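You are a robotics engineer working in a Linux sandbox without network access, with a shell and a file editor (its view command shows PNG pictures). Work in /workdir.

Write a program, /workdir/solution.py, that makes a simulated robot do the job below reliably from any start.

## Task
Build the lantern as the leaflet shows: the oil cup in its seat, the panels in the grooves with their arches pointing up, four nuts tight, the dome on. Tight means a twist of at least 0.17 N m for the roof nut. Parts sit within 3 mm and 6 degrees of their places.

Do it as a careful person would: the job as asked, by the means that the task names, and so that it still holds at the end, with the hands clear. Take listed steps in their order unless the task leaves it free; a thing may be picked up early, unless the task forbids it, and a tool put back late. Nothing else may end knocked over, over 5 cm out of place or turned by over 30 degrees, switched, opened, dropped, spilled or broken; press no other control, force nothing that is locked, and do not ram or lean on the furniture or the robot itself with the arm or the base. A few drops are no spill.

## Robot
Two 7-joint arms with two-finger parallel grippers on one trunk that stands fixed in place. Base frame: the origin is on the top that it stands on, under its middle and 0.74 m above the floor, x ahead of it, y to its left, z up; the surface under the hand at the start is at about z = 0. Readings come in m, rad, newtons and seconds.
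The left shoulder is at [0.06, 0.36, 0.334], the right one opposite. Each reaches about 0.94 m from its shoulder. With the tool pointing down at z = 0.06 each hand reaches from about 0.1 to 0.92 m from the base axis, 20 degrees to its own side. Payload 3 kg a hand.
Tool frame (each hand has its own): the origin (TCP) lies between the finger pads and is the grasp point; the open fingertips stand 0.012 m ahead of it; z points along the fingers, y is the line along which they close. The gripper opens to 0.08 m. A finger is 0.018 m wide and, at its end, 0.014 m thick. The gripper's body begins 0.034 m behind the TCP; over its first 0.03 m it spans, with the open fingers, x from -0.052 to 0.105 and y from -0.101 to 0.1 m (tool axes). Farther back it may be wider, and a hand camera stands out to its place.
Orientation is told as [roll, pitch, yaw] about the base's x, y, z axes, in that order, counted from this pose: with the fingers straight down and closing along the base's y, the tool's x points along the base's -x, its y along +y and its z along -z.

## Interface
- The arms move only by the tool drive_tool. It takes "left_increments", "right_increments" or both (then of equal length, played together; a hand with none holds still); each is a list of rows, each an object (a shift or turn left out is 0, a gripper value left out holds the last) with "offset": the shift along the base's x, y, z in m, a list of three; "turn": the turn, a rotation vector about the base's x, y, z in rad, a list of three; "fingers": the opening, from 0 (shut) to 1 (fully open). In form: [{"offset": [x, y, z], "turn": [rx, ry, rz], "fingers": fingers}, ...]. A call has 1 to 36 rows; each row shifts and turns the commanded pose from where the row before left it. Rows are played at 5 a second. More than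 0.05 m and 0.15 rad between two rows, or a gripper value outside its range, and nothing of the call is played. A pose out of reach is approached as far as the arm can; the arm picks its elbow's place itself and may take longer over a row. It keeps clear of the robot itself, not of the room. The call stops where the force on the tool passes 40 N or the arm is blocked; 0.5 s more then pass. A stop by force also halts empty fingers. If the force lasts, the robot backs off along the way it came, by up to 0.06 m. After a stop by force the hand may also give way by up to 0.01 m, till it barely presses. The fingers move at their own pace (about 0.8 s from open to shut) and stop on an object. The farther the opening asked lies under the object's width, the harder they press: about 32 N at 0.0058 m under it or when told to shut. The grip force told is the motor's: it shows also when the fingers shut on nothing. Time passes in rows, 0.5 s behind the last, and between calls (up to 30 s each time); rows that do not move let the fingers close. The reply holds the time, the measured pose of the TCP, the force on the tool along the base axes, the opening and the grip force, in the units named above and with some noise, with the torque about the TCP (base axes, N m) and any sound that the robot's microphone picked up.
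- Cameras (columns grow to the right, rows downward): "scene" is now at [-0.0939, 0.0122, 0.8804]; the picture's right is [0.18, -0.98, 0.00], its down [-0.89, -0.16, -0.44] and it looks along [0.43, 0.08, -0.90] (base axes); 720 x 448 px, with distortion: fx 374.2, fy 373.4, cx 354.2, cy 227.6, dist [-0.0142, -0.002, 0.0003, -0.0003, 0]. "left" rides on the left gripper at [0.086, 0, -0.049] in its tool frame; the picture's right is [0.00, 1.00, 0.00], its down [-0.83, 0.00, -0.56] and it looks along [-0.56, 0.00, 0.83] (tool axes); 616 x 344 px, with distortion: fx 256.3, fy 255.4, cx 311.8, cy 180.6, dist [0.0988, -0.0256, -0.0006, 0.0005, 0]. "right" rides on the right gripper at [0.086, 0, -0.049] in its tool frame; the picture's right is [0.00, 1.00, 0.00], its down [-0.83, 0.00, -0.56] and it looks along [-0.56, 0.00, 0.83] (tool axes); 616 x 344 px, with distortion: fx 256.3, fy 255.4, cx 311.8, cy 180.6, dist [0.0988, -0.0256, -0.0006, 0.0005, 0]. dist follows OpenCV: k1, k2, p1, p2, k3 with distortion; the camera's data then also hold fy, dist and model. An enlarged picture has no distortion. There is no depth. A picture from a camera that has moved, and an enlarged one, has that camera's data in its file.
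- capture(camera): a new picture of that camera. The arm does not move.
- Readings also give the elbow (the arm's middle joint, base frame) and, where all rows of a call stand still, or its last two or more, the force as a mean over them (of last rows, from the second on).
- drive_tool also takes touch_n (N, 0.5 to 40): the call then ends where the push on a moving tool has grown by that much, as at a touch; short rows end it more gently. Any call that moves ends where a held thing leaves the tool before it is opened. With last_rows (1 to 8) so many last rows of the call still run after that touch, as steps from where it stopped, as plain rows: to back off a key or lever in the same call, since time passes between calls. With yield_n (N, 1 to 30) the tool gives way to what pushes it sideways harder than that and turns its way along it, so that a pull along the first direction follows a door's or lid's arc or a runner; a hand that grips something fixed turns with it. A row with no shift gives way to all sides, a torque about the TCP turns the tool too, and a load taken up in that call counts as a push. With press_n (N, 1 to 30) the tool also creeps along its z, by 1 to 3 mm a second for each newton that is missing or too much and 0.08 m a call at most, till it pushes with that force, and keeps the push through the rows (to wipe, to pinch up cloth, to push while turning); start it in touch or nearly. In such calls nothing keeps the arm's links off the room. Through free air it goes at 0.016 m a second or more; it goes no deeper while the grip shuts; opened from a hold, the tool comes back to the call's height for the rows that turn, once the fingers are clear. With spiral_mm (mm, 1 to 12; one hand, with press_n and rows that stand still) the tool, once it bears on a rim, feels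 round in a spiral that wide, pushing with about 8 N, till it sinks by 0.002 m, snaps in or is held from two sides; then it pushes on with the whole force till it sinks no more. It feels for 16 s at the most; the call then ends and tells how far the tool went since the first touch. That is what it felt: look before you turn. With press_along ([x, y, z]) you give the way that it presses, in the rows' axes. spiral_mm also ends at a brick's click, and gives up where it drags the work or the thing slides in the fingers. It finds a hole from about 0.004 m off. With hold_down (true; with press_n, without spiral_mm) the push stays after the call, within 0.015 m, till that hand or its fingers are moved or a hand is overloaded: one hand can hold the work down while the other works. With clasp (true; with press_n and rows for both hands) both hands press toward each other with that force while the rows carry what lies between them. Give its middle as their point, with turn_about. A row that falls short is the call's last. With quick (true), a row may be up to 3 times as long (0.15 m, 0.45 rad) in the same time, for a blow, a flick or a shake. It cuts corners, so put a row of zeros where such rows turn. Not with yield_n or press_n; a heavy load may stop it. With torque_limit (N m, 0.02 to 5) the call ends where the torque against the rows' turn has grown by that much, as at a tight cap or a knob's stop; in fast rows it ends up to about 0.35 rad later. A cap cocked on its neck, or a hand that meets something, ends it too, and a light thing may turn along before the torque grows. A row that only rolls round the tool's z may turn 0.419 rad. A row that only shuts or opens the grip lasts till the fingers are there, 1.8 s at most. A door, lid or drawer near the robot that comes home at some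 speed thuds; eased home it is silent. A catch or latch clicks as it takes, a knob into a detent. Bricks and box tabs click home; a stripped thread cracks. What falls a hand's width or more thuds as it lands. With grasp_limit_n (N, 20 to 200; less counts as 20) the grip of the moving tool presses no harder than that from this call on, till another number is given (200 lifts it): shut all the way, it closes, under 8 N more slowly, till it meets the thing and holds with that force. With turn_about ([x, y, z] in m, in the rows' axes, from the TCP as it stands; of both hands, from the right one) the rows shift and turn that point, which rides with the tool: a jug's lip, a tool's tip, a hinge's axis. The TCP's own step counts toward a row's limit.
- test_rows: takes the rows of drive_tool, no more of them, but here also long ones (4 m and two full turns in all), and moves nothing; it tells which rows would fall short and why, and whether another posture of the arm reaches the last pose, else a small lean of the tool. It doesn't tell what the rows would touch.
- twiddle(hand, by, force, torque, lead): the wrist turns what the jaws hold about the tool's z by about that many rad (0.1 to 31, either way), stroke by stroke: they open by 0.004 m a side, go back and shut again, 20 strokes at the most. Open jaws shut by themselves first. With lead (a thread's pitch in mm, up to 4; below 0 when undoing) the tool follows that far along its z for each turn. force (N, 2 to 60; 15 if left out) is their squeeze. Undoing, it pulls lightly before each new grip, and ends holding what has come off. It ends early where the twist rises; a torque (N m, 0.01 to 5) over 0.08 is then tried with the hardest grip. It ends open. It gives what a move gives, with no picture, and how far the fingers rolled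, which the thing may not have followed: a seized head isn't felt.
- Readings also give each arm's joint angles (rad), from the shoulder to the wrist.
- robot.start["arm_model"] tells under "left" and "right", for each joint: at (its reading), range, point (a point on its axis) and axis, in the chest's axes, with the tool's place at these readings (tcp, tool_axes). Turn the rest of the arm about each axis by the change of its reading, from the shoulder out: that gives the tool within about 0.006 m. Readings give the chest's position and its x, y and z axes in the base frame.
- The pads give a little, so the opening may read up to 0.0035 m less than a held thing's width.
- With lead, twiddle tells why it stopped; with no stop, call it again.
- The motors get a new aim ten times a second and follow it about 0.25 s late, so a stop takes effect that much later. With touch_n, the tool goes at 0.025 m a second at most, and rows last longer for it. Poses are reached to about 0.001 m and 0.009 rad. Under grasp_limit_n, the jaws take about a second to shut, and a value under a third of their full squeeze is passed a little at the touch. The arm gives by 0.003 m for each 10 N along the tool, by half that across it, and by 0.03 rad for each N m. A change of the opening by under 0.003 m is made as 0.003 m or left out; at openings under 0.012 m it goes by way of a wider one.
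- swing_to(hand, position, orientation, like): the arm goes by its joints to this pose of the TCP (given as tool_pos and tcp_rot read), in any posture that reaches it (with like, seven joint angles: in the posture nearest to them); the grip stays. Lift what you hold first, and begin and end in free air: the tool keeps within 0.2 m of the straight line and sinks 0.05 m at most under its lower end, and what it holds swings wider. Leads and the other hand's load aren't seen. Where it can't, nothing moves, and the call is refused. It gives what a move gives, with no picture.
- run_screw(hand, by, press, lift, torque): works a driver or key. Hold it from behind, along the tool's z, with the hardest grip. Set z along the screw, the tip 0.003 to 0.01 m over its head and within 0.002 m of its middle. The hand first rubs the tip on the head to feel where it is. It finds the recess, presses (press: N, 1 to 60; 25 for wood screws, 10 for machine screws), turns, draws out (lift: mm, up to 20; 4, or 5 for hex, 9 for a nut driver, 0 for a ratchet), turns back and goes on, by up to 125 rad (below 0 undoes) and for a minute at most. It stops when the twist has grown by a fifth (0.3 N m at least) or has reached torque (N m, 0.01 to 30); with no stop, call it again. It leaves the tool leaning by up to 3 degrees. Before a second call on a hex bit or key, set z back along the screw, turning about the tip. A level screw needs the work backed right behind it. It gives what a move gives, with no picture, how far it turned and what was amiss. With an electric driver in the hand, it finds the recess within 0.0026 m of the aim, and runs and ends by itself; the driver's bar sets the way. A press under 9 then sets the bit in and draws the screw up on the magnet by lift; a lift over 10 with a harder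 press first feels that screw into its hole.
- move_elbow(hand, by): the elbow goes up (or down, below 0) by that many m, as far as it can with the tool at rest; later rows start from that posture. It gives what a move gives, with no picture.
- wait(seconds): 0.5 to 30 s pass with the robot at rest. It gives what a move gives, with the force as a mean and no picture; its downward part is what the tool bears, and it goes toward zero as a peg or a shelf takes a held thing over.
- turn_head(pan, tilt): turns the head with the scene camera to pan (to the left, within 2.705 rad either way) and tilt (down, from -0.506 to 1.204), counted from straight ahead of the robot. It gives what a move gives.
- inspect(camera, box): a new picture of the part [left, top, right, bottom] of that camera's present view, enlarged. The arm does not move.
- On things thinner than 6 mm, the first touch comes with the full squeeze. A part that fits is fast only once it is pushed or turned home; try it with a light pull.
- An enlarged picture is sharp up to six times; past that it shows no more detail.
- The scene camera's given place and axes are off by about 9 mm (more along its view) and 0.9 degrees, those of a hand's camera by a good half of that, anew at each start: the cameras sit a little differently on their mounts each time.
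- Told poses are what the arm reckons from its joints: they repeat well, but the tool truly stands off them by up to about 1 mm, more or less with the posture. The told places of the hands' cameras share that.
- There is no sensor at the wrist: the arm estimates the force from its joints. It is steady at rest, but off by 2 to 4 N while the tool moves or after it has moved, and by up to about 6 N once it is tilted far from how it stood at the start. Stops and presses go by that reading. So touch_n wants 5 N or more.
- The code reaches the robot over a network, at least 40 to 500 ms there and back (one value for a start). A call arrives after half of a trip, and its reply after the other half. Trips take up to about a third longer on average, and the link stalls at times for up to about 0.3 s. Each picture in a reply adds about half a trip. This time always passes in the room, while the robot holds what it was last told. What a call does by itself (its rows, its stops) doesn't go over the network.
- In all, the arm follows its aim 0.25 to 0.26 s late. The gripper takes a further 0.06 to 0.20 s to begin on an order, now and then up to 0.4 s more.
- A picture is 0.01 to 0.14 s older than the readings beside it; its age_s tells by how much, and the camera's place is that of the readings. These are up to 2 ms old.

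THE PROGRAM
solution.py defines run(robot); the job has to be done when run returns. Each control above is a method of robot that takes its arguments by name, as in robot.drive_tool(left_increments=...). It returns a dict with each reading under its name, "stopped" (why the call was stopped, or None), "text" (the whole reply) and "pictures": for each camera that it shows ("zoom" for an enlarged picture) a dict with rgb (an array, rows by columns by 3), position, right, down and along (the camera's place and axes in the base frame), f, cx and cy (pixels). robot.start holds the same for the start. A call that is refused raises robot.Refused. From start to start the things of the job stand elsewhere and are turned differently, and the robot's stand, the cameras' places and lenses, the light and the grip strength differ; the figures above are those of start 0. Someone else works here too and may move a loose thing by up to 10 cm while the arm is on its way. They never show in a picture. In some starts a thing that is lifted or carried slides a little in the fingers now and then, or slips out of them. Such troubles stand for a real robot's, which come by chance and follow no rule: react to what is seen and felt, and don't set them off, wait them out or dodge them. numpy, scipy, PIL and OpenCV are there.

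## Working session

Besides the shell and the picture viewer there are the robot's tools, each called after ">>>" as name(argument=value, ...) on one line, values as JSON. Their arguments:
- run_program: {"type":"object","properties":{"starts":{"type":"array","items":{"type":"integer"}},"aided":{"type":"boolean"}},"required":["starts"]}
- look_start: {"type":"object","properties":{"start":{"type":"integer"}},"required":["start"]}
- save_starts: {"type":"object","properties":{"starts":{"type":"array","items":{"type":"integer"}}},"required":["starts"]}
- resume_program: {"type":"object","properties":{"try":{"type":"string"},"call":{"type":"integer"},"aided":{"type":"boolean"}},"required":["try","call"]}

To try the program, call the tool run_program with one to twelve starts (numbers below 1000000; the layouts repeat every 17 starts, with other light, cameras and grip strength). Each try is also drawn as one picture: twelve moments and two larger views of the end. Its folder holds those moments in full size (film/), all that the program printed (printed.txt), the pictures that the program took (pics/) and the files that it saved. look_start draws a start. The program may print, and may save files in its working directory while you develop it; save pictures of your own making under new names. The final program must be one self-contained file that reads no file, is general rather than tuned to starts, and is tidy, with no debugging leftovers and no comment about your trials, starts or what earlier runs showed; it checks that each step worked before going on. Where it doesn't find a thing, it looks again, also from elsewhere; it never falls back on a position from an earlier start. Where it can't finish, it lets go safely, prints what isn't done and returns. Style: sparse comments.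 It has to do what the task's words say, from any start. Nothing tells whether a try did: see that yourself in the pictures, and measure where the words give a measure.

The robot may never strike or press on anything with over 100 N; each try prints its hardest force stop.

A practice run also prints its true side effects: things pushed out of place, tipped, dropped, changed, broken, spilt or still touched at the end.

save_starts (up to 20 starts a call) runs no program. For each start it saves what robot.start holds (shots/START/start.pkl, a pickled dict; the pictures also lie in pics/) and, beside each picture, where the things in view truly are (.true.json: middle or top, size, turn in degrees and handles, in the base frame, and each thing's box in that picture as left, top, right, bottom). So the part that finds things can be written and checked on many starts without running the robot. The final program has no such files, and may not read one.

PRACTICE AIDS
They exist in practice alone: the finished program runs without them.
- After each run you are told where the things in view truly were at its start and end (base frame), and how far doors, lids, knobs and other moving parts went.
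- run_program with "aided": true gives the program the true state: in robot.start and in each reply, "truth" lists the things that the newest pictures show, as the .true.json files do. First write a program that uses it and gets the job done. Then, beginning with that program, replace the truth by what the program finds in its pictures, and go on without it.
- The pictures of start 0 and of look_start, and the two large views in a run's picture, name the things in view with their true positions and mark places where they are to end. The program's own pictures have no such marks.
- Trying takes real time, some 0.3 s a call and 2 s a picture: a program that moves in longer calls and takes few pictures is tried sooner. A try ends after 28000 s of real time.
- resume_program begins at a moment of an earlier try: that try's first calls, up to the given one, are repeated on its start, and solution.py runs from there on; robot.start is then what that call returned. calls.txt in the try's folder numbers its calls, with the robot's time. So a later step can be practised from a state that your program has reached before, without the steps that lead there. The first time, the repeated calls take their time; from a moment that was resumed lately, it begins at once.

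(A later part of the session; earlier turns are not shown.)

```bash
cd /workdir; cat src/c_vision.py
```

```text
# ---------------------------------------------------------------- vision

def blur(image, sigma):
    return cv2.GaussianBlur(image, (0, 0), sigma)


def grow(mask, pixels):
    size = 2 * int(abs(pixels)) + 1
    disc = cv2.getStructuringElement(cv2.MORPH_ELLIPSE, (size, size))
    return (cv2.dilate if pixels > 0 else cv2.erode)(mask.astype(np.uint8), disc) > 0


class View:
    """An enlarged (and so undistorted) picture with the pose of its camera."""

    def __init__(self, picture, mount=SAME):
        self.pose = frame(picture['position'], [picture[axis] for axis in ('right', 'down', 'along')]) @ mount
        self.focal = picture['f']
        self.centre = np.array([picture['cx'], picture['cy']]) - 0.5
        self.size = np.array(picture['rgb'].shape[1::-1])
        self.rgb = picture['rgb'].astype(np.float32)
        self.image = np.sqrt(blur(self.rgb, 0.8) + 8)
        self.fingers, self.wood, self.grains = [], np.zeros(2), {}

    def project(self, points):
        local = (points - self.pose[:3, 3]) @ self.pose[:3, :3]
        return local[..., :2] / np.maximum(local[..., 2:], 0.01) * self.focal + self.centre

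    def ground(self, pixels, z=0.):
        rays = np.insert((pixels - self.centre) / self.focal, 2, 1, -1) @ self.pose[:3, :3].T
        return self.pose[:3, 3] + rays * (z - self.pose[2, 3]) / np.minimum(rays[..., 2:], -1e-3)

    def shows(self, pixels, border=4):
        return np.all((pixels > border) & (pixels < self.size - 1 - border), -1)

    def scale(self, point):
        """Pixels to the metre at that point."""
        return self.focal / max((point - self.pose[:3, 3]) @ self.pose[:3, 2], 0.01)

    def outline(self, things, scale=1., pad=0):
        """Mask of what the things cover."""
        mask = np.zeros(np.round(self.size[::-1] * scale).astype(int) + 2 * pad, np.uint8)
        for thing in things:
            pose = thing.pose
            for piece in thing.shape.pieces:
                pixels = (np.clip(self.project(apply(pose, piece)), -5000, 5000) + 0.5) * scale - 0.5 + pad
                cv2.fillConvexPoly(mask, cv2.convexHull((8 * pixels).astype(np.int32)), 1, shift=3)
        return mask > 0

    def tints(self):
        level = np.log(blur(self.rgb, 1.) + 10)
        return level[..., :2] - level[..., 1:]

    def masks(self):
        """Where the picture shows brass or pale wood, and where the dark table."""
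        red, yellow = np.moveaxis(self.tints() - self.wood, 2, 0)
        brass = yellow - 0.8 * red > 0.13
        brass &= yellow > 0
        glint = self.rgb.min(2) > 200
        brass |= glint & grow(brass, 6)
        return brass, ~brass & (red > -0.13)

    def grain(self, sigma):
        """Direction of the picture's edges as cosine and sine of twice the angle."""
        if not self.grains:
            dx, dy = (cv2.Sobel(self.image, -1, *order, scale=1 / 8) for order in ((1, 0), (0, 1)))
            xx, yy, xy = (dx * dx).mean(2), (dy * dy).mean(2), (dx * dy).mean(2)
            self.grains[0] = np.dstack([xx - yy, 2 * xy]) / (xx + yy + 0.04)[..., None]
        if sigma not in self.grains:
            self.grains[sigma] = blur(self.grains[0], sigma)
        return self.grains[sigma]

    def hidden(self, points, things):
        eye, hidden = self.pose[:3, 3], np.zeros(len(points), bool)
        for thing in things + self.fingers:
            back = inv(thing.pose)
            start, rays = apply(back, eye), (points - eye) @ back[:3, :3].T
            for planes in thing.shape.planes:
                slope = rays @ planes[:, :3].T
                cut = -(planes[:, :3] @ start + planes[:, 3] + 0.15 * MM) / np.where(slope == 0, 1e-12, slope)
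                hidden |= np.where(slope < 0, cut, 0).max(1) < np.where(slope >= 0, cut, 1).min(1)
        return hidden

    def contour(self, things, others=(), count=500):
        """Points on the visible edges of the things, and the edges' directions."""
        ends = []
        for thing in things:
            pose, edges = thing.pose, thing.shape.edges
            sight = apply(inv(pose), self.pose[:3, 3]) - edges[:, 0]
            front = np.einsum('ekd,ed->ek', edges[:, 2:], sight) > 0
            ends.append(apply(pose, edges[np.where(thing.shape.sharp, front.any(1), front.sum(1) == 1), :2]))
        points, ways = self.dots(np.vstack(ends), 4 * count)
        seen = np.flatnonzero(~self.hidden(points, list(things) + list(others)))
        seen = seen[::len(seen) // count + 1]
        return points[seen], ways[seen]

    def dots(self, ends, count):
        reach = np.cumsum(norm(np.diff(self.project(ends), axis=1)[:, 0], axis=1).clip(1e-6, 2000))
        index, part = np.divmod(np.interp(np.arange(1, reach[-1], 2.5), np.r_[0, reach], np.arange(len(ends) + 1)), 1)
        start, end = ends[index.astype(int)].swapaxes(0, 1)
        points = start + part[:, None] * (end - start)
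        keep = np.flatnonzero(self.shows(self.project(points)))
        keep = keep[::len(keep) // count + 1]
        return points[keep], unit(end - start)[keep]

    def motion(self, points, ways, axes, spread):
        """Pixels, edge normals and how the pixels move with each of the six freedoms."""
        pixels, local = self.project(points), apply(inv(axes), points)
        moves = [np.tile(axis, (len(points), 1)) for axis in np.eye(3)] + [np.cross(axis, local) for axis in np.eye(3)]
        rates = [(self.project(points + 1e-5 * move @ axes[:3, :3].T) - pixels) * 1e5 for move in moves]
        normals = unit(self.project(points + 1e-5 * ways) - pixels) @ [[0, -1], [1, 0]]
        return pixels, normals, np.stack(rates, 2) * spread

    def search(self, pixels, normals, rates):
        """The move within the spread that lays most of the contour on edges of its direction."""
        pixels, normals, rates = (part[::len(pixels) // 200 + 1] for part in (pixels, normals, rates))
        twice = np.c_[normals[:, 0] ** 2 - normals[:, 1] ** 2, 2 * normals.prod(1)].astype(np.float32)
        span = np.sqrt(np.mean(np.einsum('nd,ndk->nk', normals, rates) ** 2, 0)) + 1e-9
        moves = np.vstack([np.zeros(6), RANDOM.uniform(-1, 1, (2500, 6))])
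        for sigma in (6, 3, 1.5, 1):
            if sigma > 1 and sigma > span.max() / 4:
                continue
            for _ in range(2):
                spots = (pixels + (moves @ rates.reshape(-1, 6).T).reshape(len(moves), -1, 2)).astype(np.float32)
                score = np.einsum('mnd,nd->m', cv2.remap(self.grain(sigma), spots, None, cv2.INTER_LINEAR), twice)
                best = moves[np.argsort(-score * (1 - 0.02 * np.sum(moves ** 2, 1)))[:40]]
                jitter = RANDOM.normal(size=(800, 6)) * np.minimum(0.7 * sigma / span, 0.3)
                moves = np.vstack([best, np.clip(np.tile(best, (20, 1)) + jitter, -1, 1)])
        return moves[0]

    def snap(self, pixels, normals, window):
        """Distance along each normal to the picture's edge, and that edge's weight."""
        steps = np.arange(-window - 1, window + 1.1, 0.5)
        line = pixels[:, None] + steps[:, None] * normals[:, None]
        side = (normals @ [[0, 1], [-1, 0]])[:, None]
        values = sum(cv2.remap(self.image, (line + k * side).astype(np.float32), None, cv2.INTER_LINEAR,
                               borderMode=cv2.BORDER_REPLICATE) for k in (-1.5, 0, 1.5)) / 3
        slope = np.sqrt(np.mean((values[:, 2:] - values[:, :-2]) ** 2, 2))
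        before, here, after = slope[:, :-2], slope[:, 1:-1], slope[:, 2:]
        peaks = here * ((here >= before) & (here >= after))
        at = np.arange(len(pixels)), np.argmax(peaks * np.exp(-(steps[2:-2] / window) ** 2), 1)
        fine = (before - after)[at] / np.minimum((before + after - 2 * here)[at], -1e-6)
        return steps[2:-2][at[1]] + 0.25 * np.clip(fine, -1, 1), peaks[at] ** 2 / (peaks[at] ** 2 + 0.02)

    def align(self, points, ways, axes, spread, search=True):
        """The move that lays a contour on the picture, and the share of it that finds an edge.

        The spread bounds the shifts along and the turns about the given axes.
        """
        if len(points) < 30:
            return SAME, 0.
        state = self.search(*self.motion(points, ways, axes, spread)) if search else np.zeros(6)
        grain = max(1., 0.15 * MM * self.scale(points.mean(0)))
        for window in (3, 3, 2, 2, 2, 0):
            move = axes @ shift(*(state * spread)[:3]) @ spin(*(state * spread)[3:]) @ inv(axes)
            if window:
                pixels, normals, rates = self.motion(apply(move, points), ways @ move[:3, :3].T, axes, spread)
                error, weight = self.snap(pixels, normals, window * grain)
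                weight = weight * self.shows(pixels) * np.exp(-(error / (0.7 * window * grain)) ** 2)
                rows = np.einsum('nd,ndk->nk', normals, rates)
                prior = 20 * grain ** 2
                state = state + np.linalg.solve(rows.T * weight @ rows + prior * np.eye(6),
                                                rows.T @ (weight * error) - prior * state)
        return move, float(weight.mean())

    def fit(self, thing, axes, spread, others=(), whole=True):
        """Moves the thing to where the picture shows it; tells how well it fits there."""
        things = thing.family() if whole else [thing]
        others = [other for other in others if other not in things]
        for search in (True, False):
            move, support = self.align(*self.contour(things, others), axes, np.array(spread), search)
            thing.move(move @ thing.pose)
            axes = move @ axes
        return support

    def evidence(self, known):
        """1 where the picture shows a part that is not a known one, -1 where the table, else 0."""
        brass, table = self.masks()
        margin = 2 + 0.003 * self.scale(self.ground(self.size / 2))
        return (brass & ~grow(self.outline(known), margin)) - table.astype(np.float32) * ~self.outline(self.fingers)

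    def blobs(self, known):
        """Bounds, middle and size in square metres of the unexplained things on the table."""
        evidence = self.evidence(known)
        count, labels, stats, middles = cv2.connectedComponentsWithStats(grow(evidence > 0, 1).astype(np.uint8))
        for label in 1 + np.argsort(-stats[1:, 4]):
            area = stats[label, 4] / self.scale(self.ground(middles[label], 0.015)) ** 2
            around = grow(labels == label, 6) & ~grow(labels == label, 2) if area > 2e-4 else None
            if around is not None and np.mean(evidence[around] < 0) > 0.35:
                yield np.array([stats[label, :2], stats[label, :2] + stats[label, 2:4]]), middles[label], area

    def match(self, thing, middle, evidence, scale, pad):
        """Slides a thing over the table to where its outline covers the most of a blob."""
        centre = cloud(thing.family()).mean(0)
        for _ in range(2):
            step = self.ground(middle, centre[2]) - centre
            thing.move(shift(*step) @ thing.pose)
            centre = centre + step
            mask = self.outline(thing.family(), scale, pad)
            left, top, width, height = cv2.boundingRect(grow(mask, 3).astype(np.uint8))
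            if not mask.any():
                return -np.inf
            stencil = (1.5 * mask - 0.5 * grow(mask, 3))[top:top + height, left:left + width]
            score = cv2.matchTemplate(evidence, stencil.astype(np.float32), cv2.TM_CCORR)
            rows, columns = np.indices(score.shape)
            score[np.hypot(rows - top, columns - left) > 40] = -np.inf
            _, best, _, (column, row) = cv2.minMaxLoc(score)
            middle = middle + np.array([column - left, row - top]) / scale
        thing.move(shift(*(self.ground(middle, centre[2]) - centre)) @ thing.pose)
        return best

    def identify(self, middle, wanted, known):
        """Which of the wanted things a blob shows best, and its pose; None if it shows none."""
        evidence, pad = self.evidence(known), 40
        scale = min(1., 550 / self.scale(self.ground(middle, 0.015)))
        small = np.pad(cv2.resize(evidence, None, fx=scale, fy=scale, interpolation=cv2.INTER_AREA), pad)
        found = []
        for thing in {thing.kind: thing for thing in wanted}.values():
            before = thing.pose
            for rest in [SAME] * (thing.kind not in MARKS) + [LYING['nut']] * (thing.kind == 'nut'):
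                tried, period = [], 360 if thing.load or rest is not SAME else 90 * (thing.kind not in ROUND)
                for yaw in np.arange(0, period or 1, 15):
                    thing.move(spin(z=yaw * DEG) @ rest)
                    tried.append((self.match(thing, middle, small, scale, pad), thing.pose))
                for _, pose in sorted(tried, key=lambda pair: -pair[0])[:2]:
                    thing.move(pose)
                    mask, whole = self.outline(thing.family()), self.shows(self.project(cloud(thing.family())), -15).all()
                    if whole and evidence[mask].sum() > 0.4 * mask.sum():
                        axes = shift(*cloud([thing]).mean(0))
                        support = self.fit(thing, axes, [0.008, 0.008, 0, 0, 0, 0.25 * bool(period)], known)
                        mask = self.outline(thing.family())
                        around = evidence[grow(mask, 5 / scale) & ~grow(mask, 2 / scale)]
                        merit = support * evidence[mask].mean() * np.mean(around <= 0)
                        found.append((merit * np.sqrt(mask.sum()) * (merit > 0.33), thing, thing.pose, merit, support))
            thing.move(before)
        self.found = found
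        best = max(found, key=lambda entry: entry[0], default=(0,))
        return best[1:3] if best[0] > 0 else None


class Search:
    """Finds a fallen part, however it lies, in several views of one place."""

    def __init__(self, views, thing, known):
        self.views, self.thing, self.known, self.maps = views, thing, known, []
        shape = thing.shape
        lengths = norm(shape.edges[:, 1] - shape.edges[:, 0], axis=1)
        count = 200 if thing.kind in ROUND else 70
        index, part = np.divmod(np.interp(np.linspace(0, lengths.sum(), count + 2)[1:-1],
                                          np.r_[0, np.cumsum(lengths)], np.arange(len(lengths) + 1)), 1)
        edges, self.sharp = shape.edges[index.astype(int)], shape.sharp[index.astype(int)]
        self.middle = (shape.points.min(0) + shape.points.max(0)) / 2
        self.points = (edges[:, 0] + part[:, None] * (edges[:, 1] - edges[:, 0]) - self.middle).astype(np.float32)
        self.ways, self.normals = unit(edges[:, 1] - edges[:, 0]).astype(np.float32), edges[:, 2:].astype(np.float32)
        self.body = self.points[::count // 40] * 0.85
        for view in views:
            pixels = 0.004 * view.scale(view.ground(view.size / 2))
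            explained = np.zeros(view.size[::-1], bool)
            explained[tuple(view.project(view.contour(known, count=4000)[0]).round().astype(int).T[::-1])] = True
            explained = grow(explained, 0.3 * pixels + 1) | grow(view.outline(view.fingers), pixels)
            evidence = view.evidence(known)
            solid = grow(grow(evidence > 0, pixels), -pixels)
            self.maps.append((np.dstack([view.grain(0) * ~explained[..., None],
                                         np.where(solid, 1, 2 * np.minimum(evidence, 0))]).astype(np.float32), explained))

    def score(self, axes, middles, sigma):
        """How well edges and body agree with the pictures, blurred by sigma, for many poses."""
        total = 0
        for view, (image, _) in zip(self.views, self.maps):
            pixels = max(1., sigma * view.scale(middles.mean(0)))
            image = blur(image, pixels) * np.float32([0.8 * pixels, 0.8 * pixels, 1])
            turn = (axes.swapaxes(1, 2) @ view.pose[:3, :3]).astype(np.float32)
            place = ((middles - view.pose[:3, 3]) @ view.pose[:3, :3]).astype(np.float32)[:, None]

            def sample(points):
                local = points @ turn + place
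                flat = local[..., :2] / local[..., 2:]
                spots = (flat * view.focal + view.centre).astype(np.float32)
                return flat, cv2.remap(image, spots, None, cv2.INTER_LINEAR)

            flat, values = sample(self.points)
            ways = self.ways @ turn
            dx, dy = np.moveaxis(ways[..., :2] - flat * ways[..., 2:], 2, 0)
            eye = -(place @ turn.swapaxes(1, 2))[:, 0]
            a, b = (eye @ normal.T > np.sum(normal * self.points, 1) for normal in self.normals.swapaxes(0, 1))
            length = np.hypot(dx, dy) + 1e-6
            seen = np.where(self.sharp, a | b, a ^ b) * length
            agree = ((dy * dy - dx * dx) * values[..., 0] - 2 * dx * dy * values[..., 1]) / length ** 2
            total += np.sum(seen * agree.clip(-1, 1), 1) / (seen.sum(1) + 1) + 0.5 * sample(self.body)[1][..., 2].mean(1)
        return total

    def scatter(self, spot, boxes, count):
        """Random ways to lie near the spot, on the table or on other things."""
        rests = np.array([SAME, spin(y=np.pi)] + 4 * [LYING.get(self.thing.kind, SAME)])[:, :3, :3]
        spreads = RANDOM.choice([0, 0.1, 0.3, 1.2], count)[:, None]
        axes = (Rotation.from_rotvec(RANDOM.uniform(0, 2 * np.pi, (count, 1)) * [0, 0, 1])
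                * Rotation.from_rotvec(spreads * RANDOM.normal(size=(count, 3)))).as_matrix() @ RANDOM.choice(rests, count)
        middles = np.c_[spot[:2] + RANDOM.normal(0, 0.05, (count, 2)), np.zeros(count)]
        points = self.points[::len(self.points) // 35] @ axes.swapaxes(1, 2) + middles[:, None]
        rises = height(points, boxes) - points[..., 2]
        lowest = rises[np.arange(count), points[..., 2].argmin(1)]
        middles[:, 2] = np.where(np.arange(count) % 2, lowest, rises.max(1))
        return axes, middles

    def candidates(self, spot, boxes):
        """A few distinct poses that fit the pictures."""
        groups = []
        for _ in range(3):
            axes, middles = self.scatter(spot, boxes, 16000)
            for sigma in MM * np.array([6, 5, 4, 3, 2.5, 2, 1.5, 1.2, 1, 0.8]):
                sunk = np.maximum(-(self.points @ axes[:, 2].T + middles[:, 2]).min(0) - 0.002, 0)
                scores = self.score(axes, middles, sigma) - 100 * sunk
                order = np.argsort(-scores)
                niches = np.c_[middles / 0.012, 2 * np.abs(axes[:, :, 2])].round()[order]
                best = order[np.sort(np.unique(niches, axis=0, return_index=True)[1])[:int(2e4 * sigma)]]
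                best = np.r_[best, order[:20]]
                found = [(scores[k], frame(middles[k], axes[k].T) @ shift(*-self.middle)) for k in best[:4]]
                steps = sigma * RANDOM.normal(size=(30 * len(best), 6)) * RANDOM.uniform(0.2, 1.5, (30 * len(best), 1))
                steps[:len(best)] = 0
                twist = Rotation.from_rotvec(steps[:, 3:] / np.sqrt(np.sum(self.points ** 2, 1)[:, None] - self.points ** 2).max(0))
                axes, middles = np.tile(axes[best], (30, 1, 1)) @ twist.as_matrix(), np.tile(middles[best], (30, 1)) + steps[:, :3]
            groups += found
        return [pose for _, pose in sorted(groups, key=lambda entry: -entry[0])[:8]]

    def merit(self, pose, play):
        """Fits the part within this play of a pose; tells how well the pictures show it there, and the pose."""
        thing, turn = self.thing, play / np.abs(self.points).max()
        thing.move(pose)
        for view in self.views * 2:
            spread = np.array([play] * 3 + [turn] * 2 + [turn * (thing.kind not in ROUND)])
            move, _ = view.align(*view.contour([thing], self.known, 250), thing.pose @ shift(*self.middle), spread, False)
            thing.move(move @ thing.pose)
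        weights, areas = [np.zeros(30)], [np.zeros(30)]
        for view, (image, explained) in zip(self.views, self.maps):
            points, ways = view.contour([thing], self.known, 2000)
            if len(points):
                pixels, normals, _ = view.motion(points, ways, SAME, np.zeros(6))
                error, weight = view.snap(pixels, normals, 2)
                fresh = ~explained[tuple(pixels.round().astype(int).T[::-1])]
                weights.append((weight * np.exp(-(error / 1.5) ** 2))[fresh])
                areas.append(image[..., 2][view.outline([thing])])
        return np.concatenate(weights).mean() + 0.3 * np.concatenate(areas).mean(), thing.pose


def turn_right_way(views, thing, known):
    """Swaps head and foot of a post or panel if its marks say so; tells whether they did."""
    kind, flips = MARKS[thing.kind]
    others, supports = [other for other in known if other is not thing], []
    for flip in flips:
        marks = Thing(kind, thing.pose @ flip)
        supports.append(sum(view.align(*view.contour([marks], others + [thing]), marks.pose,
                                       MM * np.array([0.5, 0.5, 1, 0, 0, 0]))[1] for view in views))
    thing.move(thing.pose @ flips[np.argmax(supports)])
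    return np.argmax(supports) > 0
```

```bash
cd /workdir; cat src/d_arm.py src/e_cell.py
```

```text
# ---------------------------------------------------------------- arms

REST = np.array([0, -0.75, 0, 2., 0, np.pi - 1.25, 0])
# The most that each joint turns in one swing.
PACES = np.array([1, 1, 1, 1.2, 1.2, 1.2, 3])


def hand_balls(opening):
    """Balls (x, y, z, radius) that fill the hand in the tool frame; the fingers come first."""
    half = opening / MM / 2
    balls = [(x, side * (half + out), z, r) for side in (-1, 1)
             for x, out, z, r in ((-2, 7, 4.5, 7.5), (2, 7, 4.5, 7.5), (0, 9, -8, 9), (0, 16, -24, 11))]
    balls += [(0, y, -53, 19) for y in range(-84, 85, 21)] + [(0, y, -76, 31) for y in range(-72, 73, 36)]
    balls += [(93, 0, -63, 14), (70, 0, -74, 20), (42, 0, -76, 22), (-37, 0, -61, 18)]
    return MM * np.array(balls)


def filling(thing):
    """Balls (x, y, z, radius) that fill a part in its own frame."""
    balls = []
    for x, y, _, low, high in thing.shape.bulk:
        half = np.array([x, y, (high - low) / 2])
        radius = np.clip(half.min(), 0.008, 0.015)
        spans = [np.linspace(-1, 1, 1 + int(np.ceil(h / 0.012))) * h for h in np.maximum(half - radius, 0)]
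        balls += [(*at + [0, 0, (low + high) / 2], radius) for at in np.stack(np.meshgrid(*spans), -1).reshape(-1, 3)]
    return np.array(balls)


def placed(poses, balls):
    return balls[:, :3] @ np.swapaxes(poses[..., :3, :3], -1, -2) + poses[..., None, :3, 3]


class Chain:
    """Kinematics of an arm, for many postures at once."""

    def __init__(self, model, chest):
        self.zero = np.array(model['at'])
        self.low, self.high = np.transpose(model['range'])
        self.points, self.axes = np.add(model['point'], chest), unit(np.array(model['axis']))
        self.tip = frame(np.add(model['tcp'], chest), model['tool_axes'])
        self.cross = np.cross(np.eye(3), self.axes[:, None])
        self.mirror = np.sign(self.axes[0, 2]) ** np.arange(1, 8)
        (_, shoulder, _, elbow, wrist, _, flange), a = self.points, self.axes * self.mirror[:, None]
        balls = [(0, shoulder + s * a[1], 0.062) for s in (-0.07, 0, 0.07)]
        balls += [(2, shoulder + s * a[2], 0.062) for s in (0.1, 0.18, 0.25)]
        balls += [(3, elbow + s * a[3], 0.06) for s in (-0.055, 0, 0.055)]
        balls += [(4, wrist - s * a[4] + t * a[5], r) for s, t, r in
                  ((0.3, 0, 0.062), (0.23, 0, 0.06), (0.15, 0.06, 0.045), (0.08, 0.075, 0.045), (0, 0.075, 0.055))]
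        balls += [(5, wrist, 0.056)] + [(5, flange - s * a[6], 0.052) for s in (0.135, 0.09, 0.04)]
        self.link = np.array([ball[0] for ball in balls])
        self.centres = np.array([[*ball[1], 1] for ball in balls])
        self.radii = np.array([ball[2] for ball in balls])

    def links(self, joints):
        angle = (joints - self.zero)[..., None, None]
        turn = np.eye(3) + np.sin(angle) * self.cross + (1 - np.cos(angle)) * (self.cross @ self.cross)
        links = np.tile(SAME, turn.shape[:-2] + (1, 1))
        links[..., :3, :3] = turn
        links[..., :3, 3] = self.points - (turn @ self.points[..., None])[..., 0]
        for k in range(1, 7):
            links[..., k, :, :] = links[..., k - 1, :, :] @ links[..., k, :, :]
        return links

    def tool(self, joints):
        return self.links(joints)[..., 6, :, :] @ self.tip

    def balls(self, joints):
        return (self.links(joints)[..., self.link, :3, :] @ self.centres[..., None])[..., 0]

    def jacobian(self, joints):
        links = self.links(joints)
        tool = links[:, 6] @ self.tip
        axes = (links[..., :3, :3] @ self.axes[..., None])[..., 0]
        points = (links[..., :3, :3] @ self.points[..., None])[..., 0] + links[..., :3, 3]
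        return tool, np.concatenate([np.cross(axes, tool[:, None, :3, 3] - points), 0.3 * axes], 2).swapaxes(1, 2)

    def solve(self, joints, goals, rounds=8):
        """The postures near the given ones that reach the goals, and whether they do."""
        for _ in range(rounds):
            tool, rates = self.jacobian(joints)
            way, turn = gap(tool, goals)
            error = np.c_[way, 0.3 * turn]
            across = rates.swapaxes(1, 2)
            step = (across @ np.linalg.solve(rates @ across + 2e-4 * np.eye(6), error[..., None]))[..., 0]
            step /= np.maximum(1, np.abs(step).max(1, keepdims=True) / 0.5)
            joints = np.clip(joints + step, self.low + 0.05, self.high - 0.05)
        return joints, norm(error, axis=1) < 5e-4

    def guesses(self, goals):
        """A rough posture for each goal, with the elbow swung at random."""
        joints = np.tile([0, 0.1, 0, 2.1, 0, 0.95, 0], (len(goals), 1))
        way = goals[:, :3, 3] - self.points[1]
        swing = RANDOM.normal(0, 0.8, len(goals))
        joints[:, 0], joints[:, 2] = np.arctan2(way[:, 1], way[:, 0]) + swing, -swing
        joints[:, [1, 4]] += RANDOM.normal(0, 0.4, (len(goals), 2))
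        joints *= self.mirror
        tools = self.tool(joints)
        joints[:, 6] = self.mirror[6] * np.sum(gap(tools, goals)[1] * tools[:, :3, 2], 1)
        middle = (self.low[6] + self.high[6]) / 2 + RANDOM.normal(0, 0.4, len(goals))
        joints[:, 6] = (joints[:, 6] - middle + np.pi) % (2 * np.pi) + middle - np.pi
        return np.clip(joints, self.low + 0.1, self.high - 0.1)


class Arm:
    """One arm with its hand and camera."""

    def __init__(self, name, cell):
        self.name, self.cell, self.load = name, cell, []
        self.chain = Chain(cell.readings['arm_model'][name], cell.readings['chest position'])
        self.mount, self.wood, self.barred = SAME, np.zeros(2), []
        self.pinch, self.width, self.patience = None, 0., 0
        self.lens = cell.readings['pictures'][name]
        self.eye = inv(self.pose) @ View(self.lens).pose

    def reading(self, key):
        return np.array(self.cell.readings[f'{self.name}_{key}'])

    @property
    def pose(self):
        pose = shift(*self.reading('tool_pos'))
        pose[:3, :3] = Rotation.from_euler('xyz', self.reading('tcp_rot')).as_matrix()
        return pose @ FINGERS_DOWN

    @property
    def joints(self):
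        return self.reading('joint angles')

    @property
    def opening(self):
        return float(self.reading('opening'))

    def look(self, points=None, margin=0.01):
        """A picture enlarged round the points, or of the whole view."""
        size = np.array(self.lens['rgb'].shape[1::-1])
        low, high = np.zeros(2), size
        if points is not None:
            local = apply(inv(self.pose @ self.eye @ self.mount), points)
            depth = np.maximum(local[:, 2:], 0.02)
            flat = np.vstack([local[:, :2] - margin, local[:, :2] + margin]) / np.vstack([depth, depth])
            pixels = flat * self.lens['f'] + [self.lens['cx'], self.lens['cy']]
            low, high = np.clip([pixels.min(0), pixels.max(0)], 0, size)
            half = size / 2 * np.clip(np.max((high - low) / size), 1 / 6, 1)
            middle = np.clip((low + high) / 2, half, size - half)
            low, high = middle - half, middle + half
        box = [int(round(edge)) for edge in (*low, *high)]
        view = View(self.cell.call('inspect', camera=self.name, box=box)['pictures']['zoom'], self.mount)
        view.wood = self.wood
        view.fingers = [Thing('finger', self.pose @ side @ shift(y=self.opening / 2)) for side in turns(2)]
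        return view

    def calibrate(self):
        """Finds how the camera sits on its mount from its view of the open fingers."""
        self.grip(0.08)
        edges = apply(self.pose, np.vstack([PAD_EDGES, PAD_EDGES * [1, -1, 1]]))
        for _ in range(3):
            view = self.look(edges.reshape(-1, 3), 0.016 if self.mount is SAME else 0.005)
            told = view.pose @ inv(self.mount)
            for spread in np.outer([1, 1 / 2, 1 / 3], [0.01, 0.01, 0.018, 0.03, 0.03, 0.03]):
                move, support = view.align(*view.dots(edges, 500), frame(self.pose[:3, 3], told[:3, :3].T), spread)
                view.pose = inv(move) @ view.pose
            if support > 0.85:
                self.mount = inv(told) @ view.pose
                return
        raise Trouble(f'the {self.name} camera does not show the fingers clearly')

    def drive(self, rows, **options):
        reply = self.cell.call('drive_tool', **{self.name + '_increments': rows}, **options)
        return reply['stopped']

    def grip(self, opening):
        self.drive([{'fingers': min(1., opening / 0.08)}])

    def go(self, goal, step=0.04, opening=None, touch=None):
        """Moves the tool straight to a pose. With touch, tells whether it met something first."""
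        way, turn = gap(self.pose, goal)
        count = int(np.clip(np.ceil(max(norm(way) / step, norm(turn) / 0.13)), 1, 36))
        rows = [{'offset': (way / count).tolist(), 'turn': (turn / count).tolist()} for _ in range(count)]
        if opening is not None:
            rows[0]['fingers'] = min(1., opening / 0.08)
        stopped = self.drive(rows, **({'touch_n': touch} if touch else {}))
        if stopped and touch and 'force' in stopped:
            return True
        way, turn = gap(self.pose, goal)
        if stopped or norm(way) > 0.005 or norm(turn) > 0.04:
            self.barred.append(goal)
            raise Trouble(stopped or f'the {self.name} hand fell short of its goal')
        return False

    def rise(self, height, **options):
        return self.go(shift(z=height) @ self.pose, **options)

    def swing(self, joints):
        """Goes to a posture by the joints; if that is refused, the tool is driven along the first part of the way."""
        pose = self.chain.tool(joints)
        angles = Rotation.from_matrix((pose @ FINGERS_DOWN)[:3, :3]).as_euler('xyz')
        for between in np.linspace(self.joints, joints, 4)[1:]:
            try:
                stopped = self.cell.call('swing_to', hand=self.name, position=pose[:3, 3].tolist(),
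                                         orientation=angles.tolist(), like=joints.tolist())['stopped']
            except Trouble:
                self.go(self.chain.tool(between))
                continue
            if stopped or np.abs(self.joints - joints).max() > 0.2:
                raise Trouble(stopped or f'the {self.name} arm came to another posture than planned')
            return

    def room(self, joints, boxes, their_joints):
        """Clearance of each of the arm's balls from the room, the other arm and its own upper end."""
        chain, other = self.chain, self.cell.other(self).chain
        balls = chain.balls(joints)
        room = np.minimum(distance(balls, boxes), balls[..., 2]) - chain.radii
        room[..., :3] = np.inf
        hand = hand_balls(0.08)
        theirs = np.vstack([other.balls(their_joints), placed(other.tool(their_joints), hand)])
        apart = cdist(balls.reshape(-1, 3), theirs) - np.r_[other.radii, hand[:, 3]]
        room = np.minimum(room, apart.min(1).reshape(room.shape) - chain.radii - 0.02)
        ends = np.concatenate([balls[..., -7:, :], placed(chain.tool(joints), hand)], -2)
        own = np.min([norm(ends - balls[..., [k], :], axis=-1) for k in range(6)], 0) - 0.062
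        own = np.minimum(own, distance(ends, self.cell.columns))
        return np.concatenate([room, own - np.r_[chain.radii[-7:], hand[:, 3]]], -1)

    def rate(self, paths, opening, spare=()):
        """Cost of each path of tool poses (inf if it can't be done), and the posture at its last pose."""
        if not len(paths):
            return np.zeros(0), np.zeros((0, 7))
        boxes, hand, chain = self.cell.boxes(spare), hand_balls(opening), self.chain
        spots = placed(paths, hand)
        room = np.minimum(distance(spots, boxes), spots[..., 2]) - hand[:, 3]
        room = np.minimum(room, distance(spots, self.cell.columns) - hand[:, 3] - 0.008)
        room[..., :8] += 0.004 * (spots[..., :8, 2] < 0.03) * (room[..., :8] > 0.002)
        room = room.min((1, 2))
        costs, postures = np.full(len(paths), np.inf), np.zeros((len(paths), 7))
        free = np.flatnonzero(room > 0.002)
        if not len(free):
            return costs, postures
        tries = int(np.clip(500 // len(free), 8, 60))
        index = np.repeat(free, tries)
        joints = chain.solve(chain.guesses(paths[index, 0]), paths[index, 0], 14)[0]
        worst = np.zeros(len(index))
        for k in range(paths.shape[1]):
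            joints, reached = chain.solve(joints, paths[index, k], 6)
            limit = np.minimum(joints - chain.low, chain.high - joints).min(1)
            clear = self.room(joints, boxes, REST).min(1)
            supple = np.linalg.svd(chain.jacobian(joints)[1], compute_uv=False)[:, -1]
            cost = (3 * np.maximum(0.35 - limit, 0) + 15 * np.maximum(0.06 - clear, 0)
                    + 20 * np.maximum(0.09 - supple, 0) + 0.05 * np.sum(joints[:, [2, 4]] ** 2, 1))
            fair = reached & (limit > 0.09) & (clear > 0.01) & (np.abs(joints[:, [2, 4]]).max(1) < 1.7)
            worst = np.maximum(worst, np.where(fair, cost, np.inf))
        worst += 0.03 * np.abs(joints - self.joints)[:, :6].max(1)
        best = np.arange(len(free)) * tries + worst.reshape(-1, tries).argmin(1)
        costs[free], postures[free] = worst[best] + 40 * np.maximum(0.015 - room[free], 0), joints[best]
        for pose in self.barred:
            apart = np.abs(paths - pose)
            costs += 1.5 * np.any((apart[..., 3].max(-1) < 0.04) & (apart[..., :3].max((-1, -2)) < 0.25), 1)
        return costs, postures

    def route(self, start, goal):
        """The shortest chain of postures between which hand, load and arm stay clear and the tool nearly upright."""
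        chain, boxes, ends = self.chain, self.cell.boxes(), np.array([start, goal])
        balls = np.vstack([hand_balls(self.opening)] + [np.c_[placed(thing.place, filling(thing)), filling(thing)[:, 3]]
                                                        for thing in self.load])

        def room(joints):
            spots = placed(chain.tool(joints), balls)
            return np.c_[np.minimum(distance(spots, boxes + self.cell.columns), spots[..., 2]) - balls[:, 3],
                         self.room(joints, boxes, self.cell.other(self).joints)]

        def clear(joints):
            return np.all(room(joints) > least, 1) & (tilt_of(chain.tool(joints)) < steepest)

        least, steepest = np.minimum(room(ends).min(0) - 0.004, 0.022), tilt_of(chain.tool(ends)).max() + 0.6
        over = np.vstack([chain.solve(ends, shift(z=up) @ chain.tool(ends))[0] for up in (0.05, 0.13)])
        others = over[2] + RANDOM.uniform(0, 1, (200, 1)) * (over[3] - over[2])
        others += RANDOM.uniform(0, 1, (200, 1)) ** 2 * (REST - others) * [1, 1, 1, 1, 1, 1, 0]
        others += RANDOM.uniform(0, 0.4, (200, 1)) * RANDOM.normal(size=(200, 7))
        others = np.vstack([over, np.clip(others, chain.low + 0.15, chain.high - 0.15)])
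        stops = np.vstack([ends, others[clear(others)]])
        lengths, checked = 0.4 + cdist(stops / PACES, stops / PACES), set()
        for _ in range(400):
            before = dijkstra(lengths, indices=1, return_predecessors=True)[1]
            path = [0]
            while path[-1] != 1 and before[0] >= 0:
                path.append(before[path[-1]])
            for a, b in set(zip(path, path[1:])) - checked:
                if clear(np.linspace(stops[a], stops[b], 2 + int(np.abs(stops[b] - stops[a]).max() / 0.04))).all():
                    checked.add((a, b))
                else:
                    lengths[a, b] = lengths[b, a] = np.inf
            if before[0] >= 0 and checked >= set(zip(path, path[1:])):
                return stops[path]
        raise Trouble(f'no clear way for the {self.name} arm')

    def travel(self, goal):
        """Swings to a posture by a clear route."""
        if np.abs(goal - self.joints).max() > 0.02:
            stops = self.route(self.joints, goal)
            for a, b in zip(stops, stops[1:]):
                for joints in np.linspace(a, b, int(np.ceil(np.max(np.abs(b - a) / PACES))) + 1)[1:]:
                    self.swing(joints)

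    def park(self, roll=None):
        self.travel(np.r_[REST[:6], np.clip(self.joints[6], -2.5, 1) if roll is None else roll])


# ---------------------------------------------------------------- the room

ROLLS = -np.pi / 2, 0, -np.pi, np.pi / 2, -2.4, -0.8


class Cell:
    """The robot, the room round it and the parts on the table."""

    def __init__(self, robot):
        self.robot, self.readings = robot, dict(robot.start)
        self.arms = [Arm(name, self) for name in ('left', 'right')]
        self.columns = [(shift(*arm.chain.points[1, :2]), (0.096, 0.096, 0.096, 0, 0.22)) for arm in self.arms]
        self.fixtures, self.leaflet = [], []
        self.grid = np.stack(np.meshgrid(np.arange(0, 1.1, 0.005), np.arange(-1.2, 1.2, 0.005), 0), -1)[:, :, 0]
        self.bare = np.zeros(self.grid.shape[:2], bool)
        self.things, self.missing = [], []

    def call(self, name, **arguments):
        try:
            reply = getattr(self.robot, name)(**arguments)
        except self.robot.Refused as refusal:
            raise Trouble(f'{name} was refused: {refusal}')
        self.readings.update(reply)
        return reply

    def other(self, arm):
        return self.arms[arm is self.arms[0]]

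    def standing(self):
        """All parts whose place is known and that are not in a hand."""
        return [member for thing in self.things if thing.holder is None and thing not in self.missing
                for member in thing.family()]

    def known(self):
        return self.standing() + [thing for arm in self.arms for thing in arm.load]

    def boxes(self, spare=()):
        return self.fixtures + [box for thing in self.standing() if thing not in spare for box in thing.boxes()]

    def survey(self, things):
        """Raises both arms, calibrates their cameras, maps the room and finds the things."""
        self.things, self.missing = list(things), list(things)
        lift = [{'offset': [-0.01, 0, 0.04]}] * 3
        self.call('drive_tool', left_increments=lift, right_increments=lift)
        for arm in self.arms:
            arm.swing(REST)
        for arm in self.arms:
            arm.calibrate()
        for roll in (0, -np.pi / 2):
            for arm in self.arms:
                arm.park(roll)
                view = arm.look()
                pixels = view.project(self.grid)
                seen = view.shows(pixels) & (norm(self.grid - view.pose[:3, 3], axis=2) < 1.25)
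                columns, rows = pixels[seen].round().astype(int).T
                if not roll:
                    x, y, _ = self.grid[seen].T
                    arm.wood = view.wood = np.median(view.tints()[rows, columns][(x < 0.45) & (abs(y) < 0.45)], 0)
                self.bare[seen] |= grow(grow(np.logical_or(*view.masks()), -2), 2)[rows, columns]
                self.scan(arm, view)
        self.map_room()
        if self.missing:
            self.find()

    def map_room(self):
        """Puts walls at the table's far and left edges, and the leaflet where the table is covered."""
        _, labels, stats, _ = cv2.connectedComponentsWithStats(grow(self.bare, -4).astype(np.uint8))
        table = grow(labels == 1 + np.argmax(stats[1:, 4]), 4)
        xs, ys = self.grid[0, :, 0], self.grid[:, 0, 1]
        self.far, (self.right, self.left) = xs[table.sum(0) > 40].max(), ys[table.sum(1) > 40][[0, -1]]
        self.fixtures = [(shift(self.far + 0.995), (1, 3, 0, -1, 3)), (shift(y=self.left + 1), (3, 1, 0, -1, 3)),
                         (shift(-0.01), (0.06, 0.05, 0.05, 0, 0.9)), (SAME, (0.07, 0.07, 0.07, 0, 0.03))]
        x, y = self.grid[..., 0], self.grid[..., 1]
        covered = ~table & (x > 0.3) & (x < self.far - 0.02) & (y > self.right + 0.02) & (y < self.left - 0.03)
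        count, labels, stats, _ = cv2.connectedComponentsWithStats(grow(covered, -5).astype(np.uint8))
        if count > 1:
            covered &= grow(labels == 1 + np.argmax(stats[1:, 4]), 10)
            rows = np.flatnonzero(covered.sum(1) > 3)
            front = np.c_[xs[covered[rows].argmax(1)], ys[rows]]
            near = front[front[:, 1] > front[-1, 1] - 0.3].astype(np.float32)
            dx, dy, x0, y0 = cv2.fitLine(near, cv2.DIST_L1, 0, 1e-3, 1e-3).ravel()
            corner = shift(x0 + (front[-1, 1] - y0) * dx / dy, front[-1, 1]) @ spin(z=-np.arctan(dx / dy))
            self.leaflet = [Thing('leaflet', corner)]
            self.fixtures += [(corner @ shift(0.097, -0.22), (0.102 - 0.024 * k, 0.228, 0, 0, 0.068 * (k + 1)))
                              for k in range(4)]

    def scan(self, arm, view):
        """Looks closely at each blob of the view that no known part explains."""
        for bounds, middle, area in list(view.blobs(self.known())):
            spot = view.ground(middle, 0.015)
            if not self.missing or not view.shows(bounds, 1).all() or spot[0] < 0 or norm(spot - view.pose[:3, 3]) > 1.1:
                continue
            corners = np.stack(np.meshgrid(*bounds.T), -1).reshape(-1, 2)
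            close = arm.look(view.ground(corners, 0.015), 0.025)
            aim = close.project(spot)
            for _ in range(3):
                blobs = [blob for blob in close.blobs(self.known()) if close.shows(blob[0], 1).all()]
                found = blobs and self.missing and close.identify(
                    min(blobs, key=lambda blob: norm(blob[1] - aim))[1], self.missing, self.known())
                if not found:
                    break
                thing, pose = found
                thing.move(pose)
                self.missing.remove(thing)

    def overviews(self, rolls):
        for roll in rolls:
            for arm in self.arms:
                self.other(arm).park()
                arm.park(roll)
                yield arm, arm.look()

    def find(self):
        """Looks from above, all round, for the things that are missing."""
        for arm, view in self.overviews(ROLLS):
            self.scan(arm, view)
            if not self.missing:
                return

    def clues(self, thing):
        """Places to look for a part at: unexplained blobs, where it was last, where it may be hidden."""
        last = cloud([thing]).mean(0)
        for rolls in (ROLLS[:2], ROLLS[2:]):
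            spots = [view.ground(middle, 0.01) for _, view in self.overviews(rolls)
                     for _, middle, _ in view.blobs(self.known() + self.leaflet)]
            spots = [spot for spot in spots if 0 < spot[0] < self.far and self.right < spot[1] < self.left]
            yield from sorted(spots, key=lambda spot: norm(spot - last))[:3]
            yield last
        yield from (other.pose[:3, 3] for other in self.things if other.load or other.kind in RACKED)

    def look_round(self, spot):
        """Three views of a place from different sides."""
        spot = np.r_[spot[:2], 0.02 + height(spot, self.boxes()).clip(0, 0.1) / 2]
        poses = np.array([shift(*spot) @ yaw @ spin(y=tilt) @ FINGERS_DOWN @ shift(0.56 * far - 0.086, 0, 0.049 - 0.83 * far)
                          for far, tilt in ((0.3, 0), (0.37, 0), (0.33, -0.4)) for yaw in turns(12)])
        sides, tours = unit(poses[:, :2, 0]), []
        for arm in self.arms:
            costs, postures = arm.rate(poses[:, None], 0.08)
            costs, tour = np.minimum(costs + 0.3 * (np.arange(36) // 12), 20), []
            for _ in range(3):
                tour.append((costs.min(), postures[costs.argmin()]))
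                costs = costs + 4 * np.maximum(sides @ sides[costs.argmin()], 0) ** 2
            tours.append((sum(cost for cost, _ in tour), arm, [posture for cost, posture in tour if cost < 20]))
        _, arm, postures = min(tours, key=lambda tour: tour[0])
        self.other(arm).park()
        views = []
        for posture in sorted(postures, key=lambda posture: posture[6]):
            arm.travel(posture)
            views.append(arm.look(spot[None], 0.09))
        return views
```

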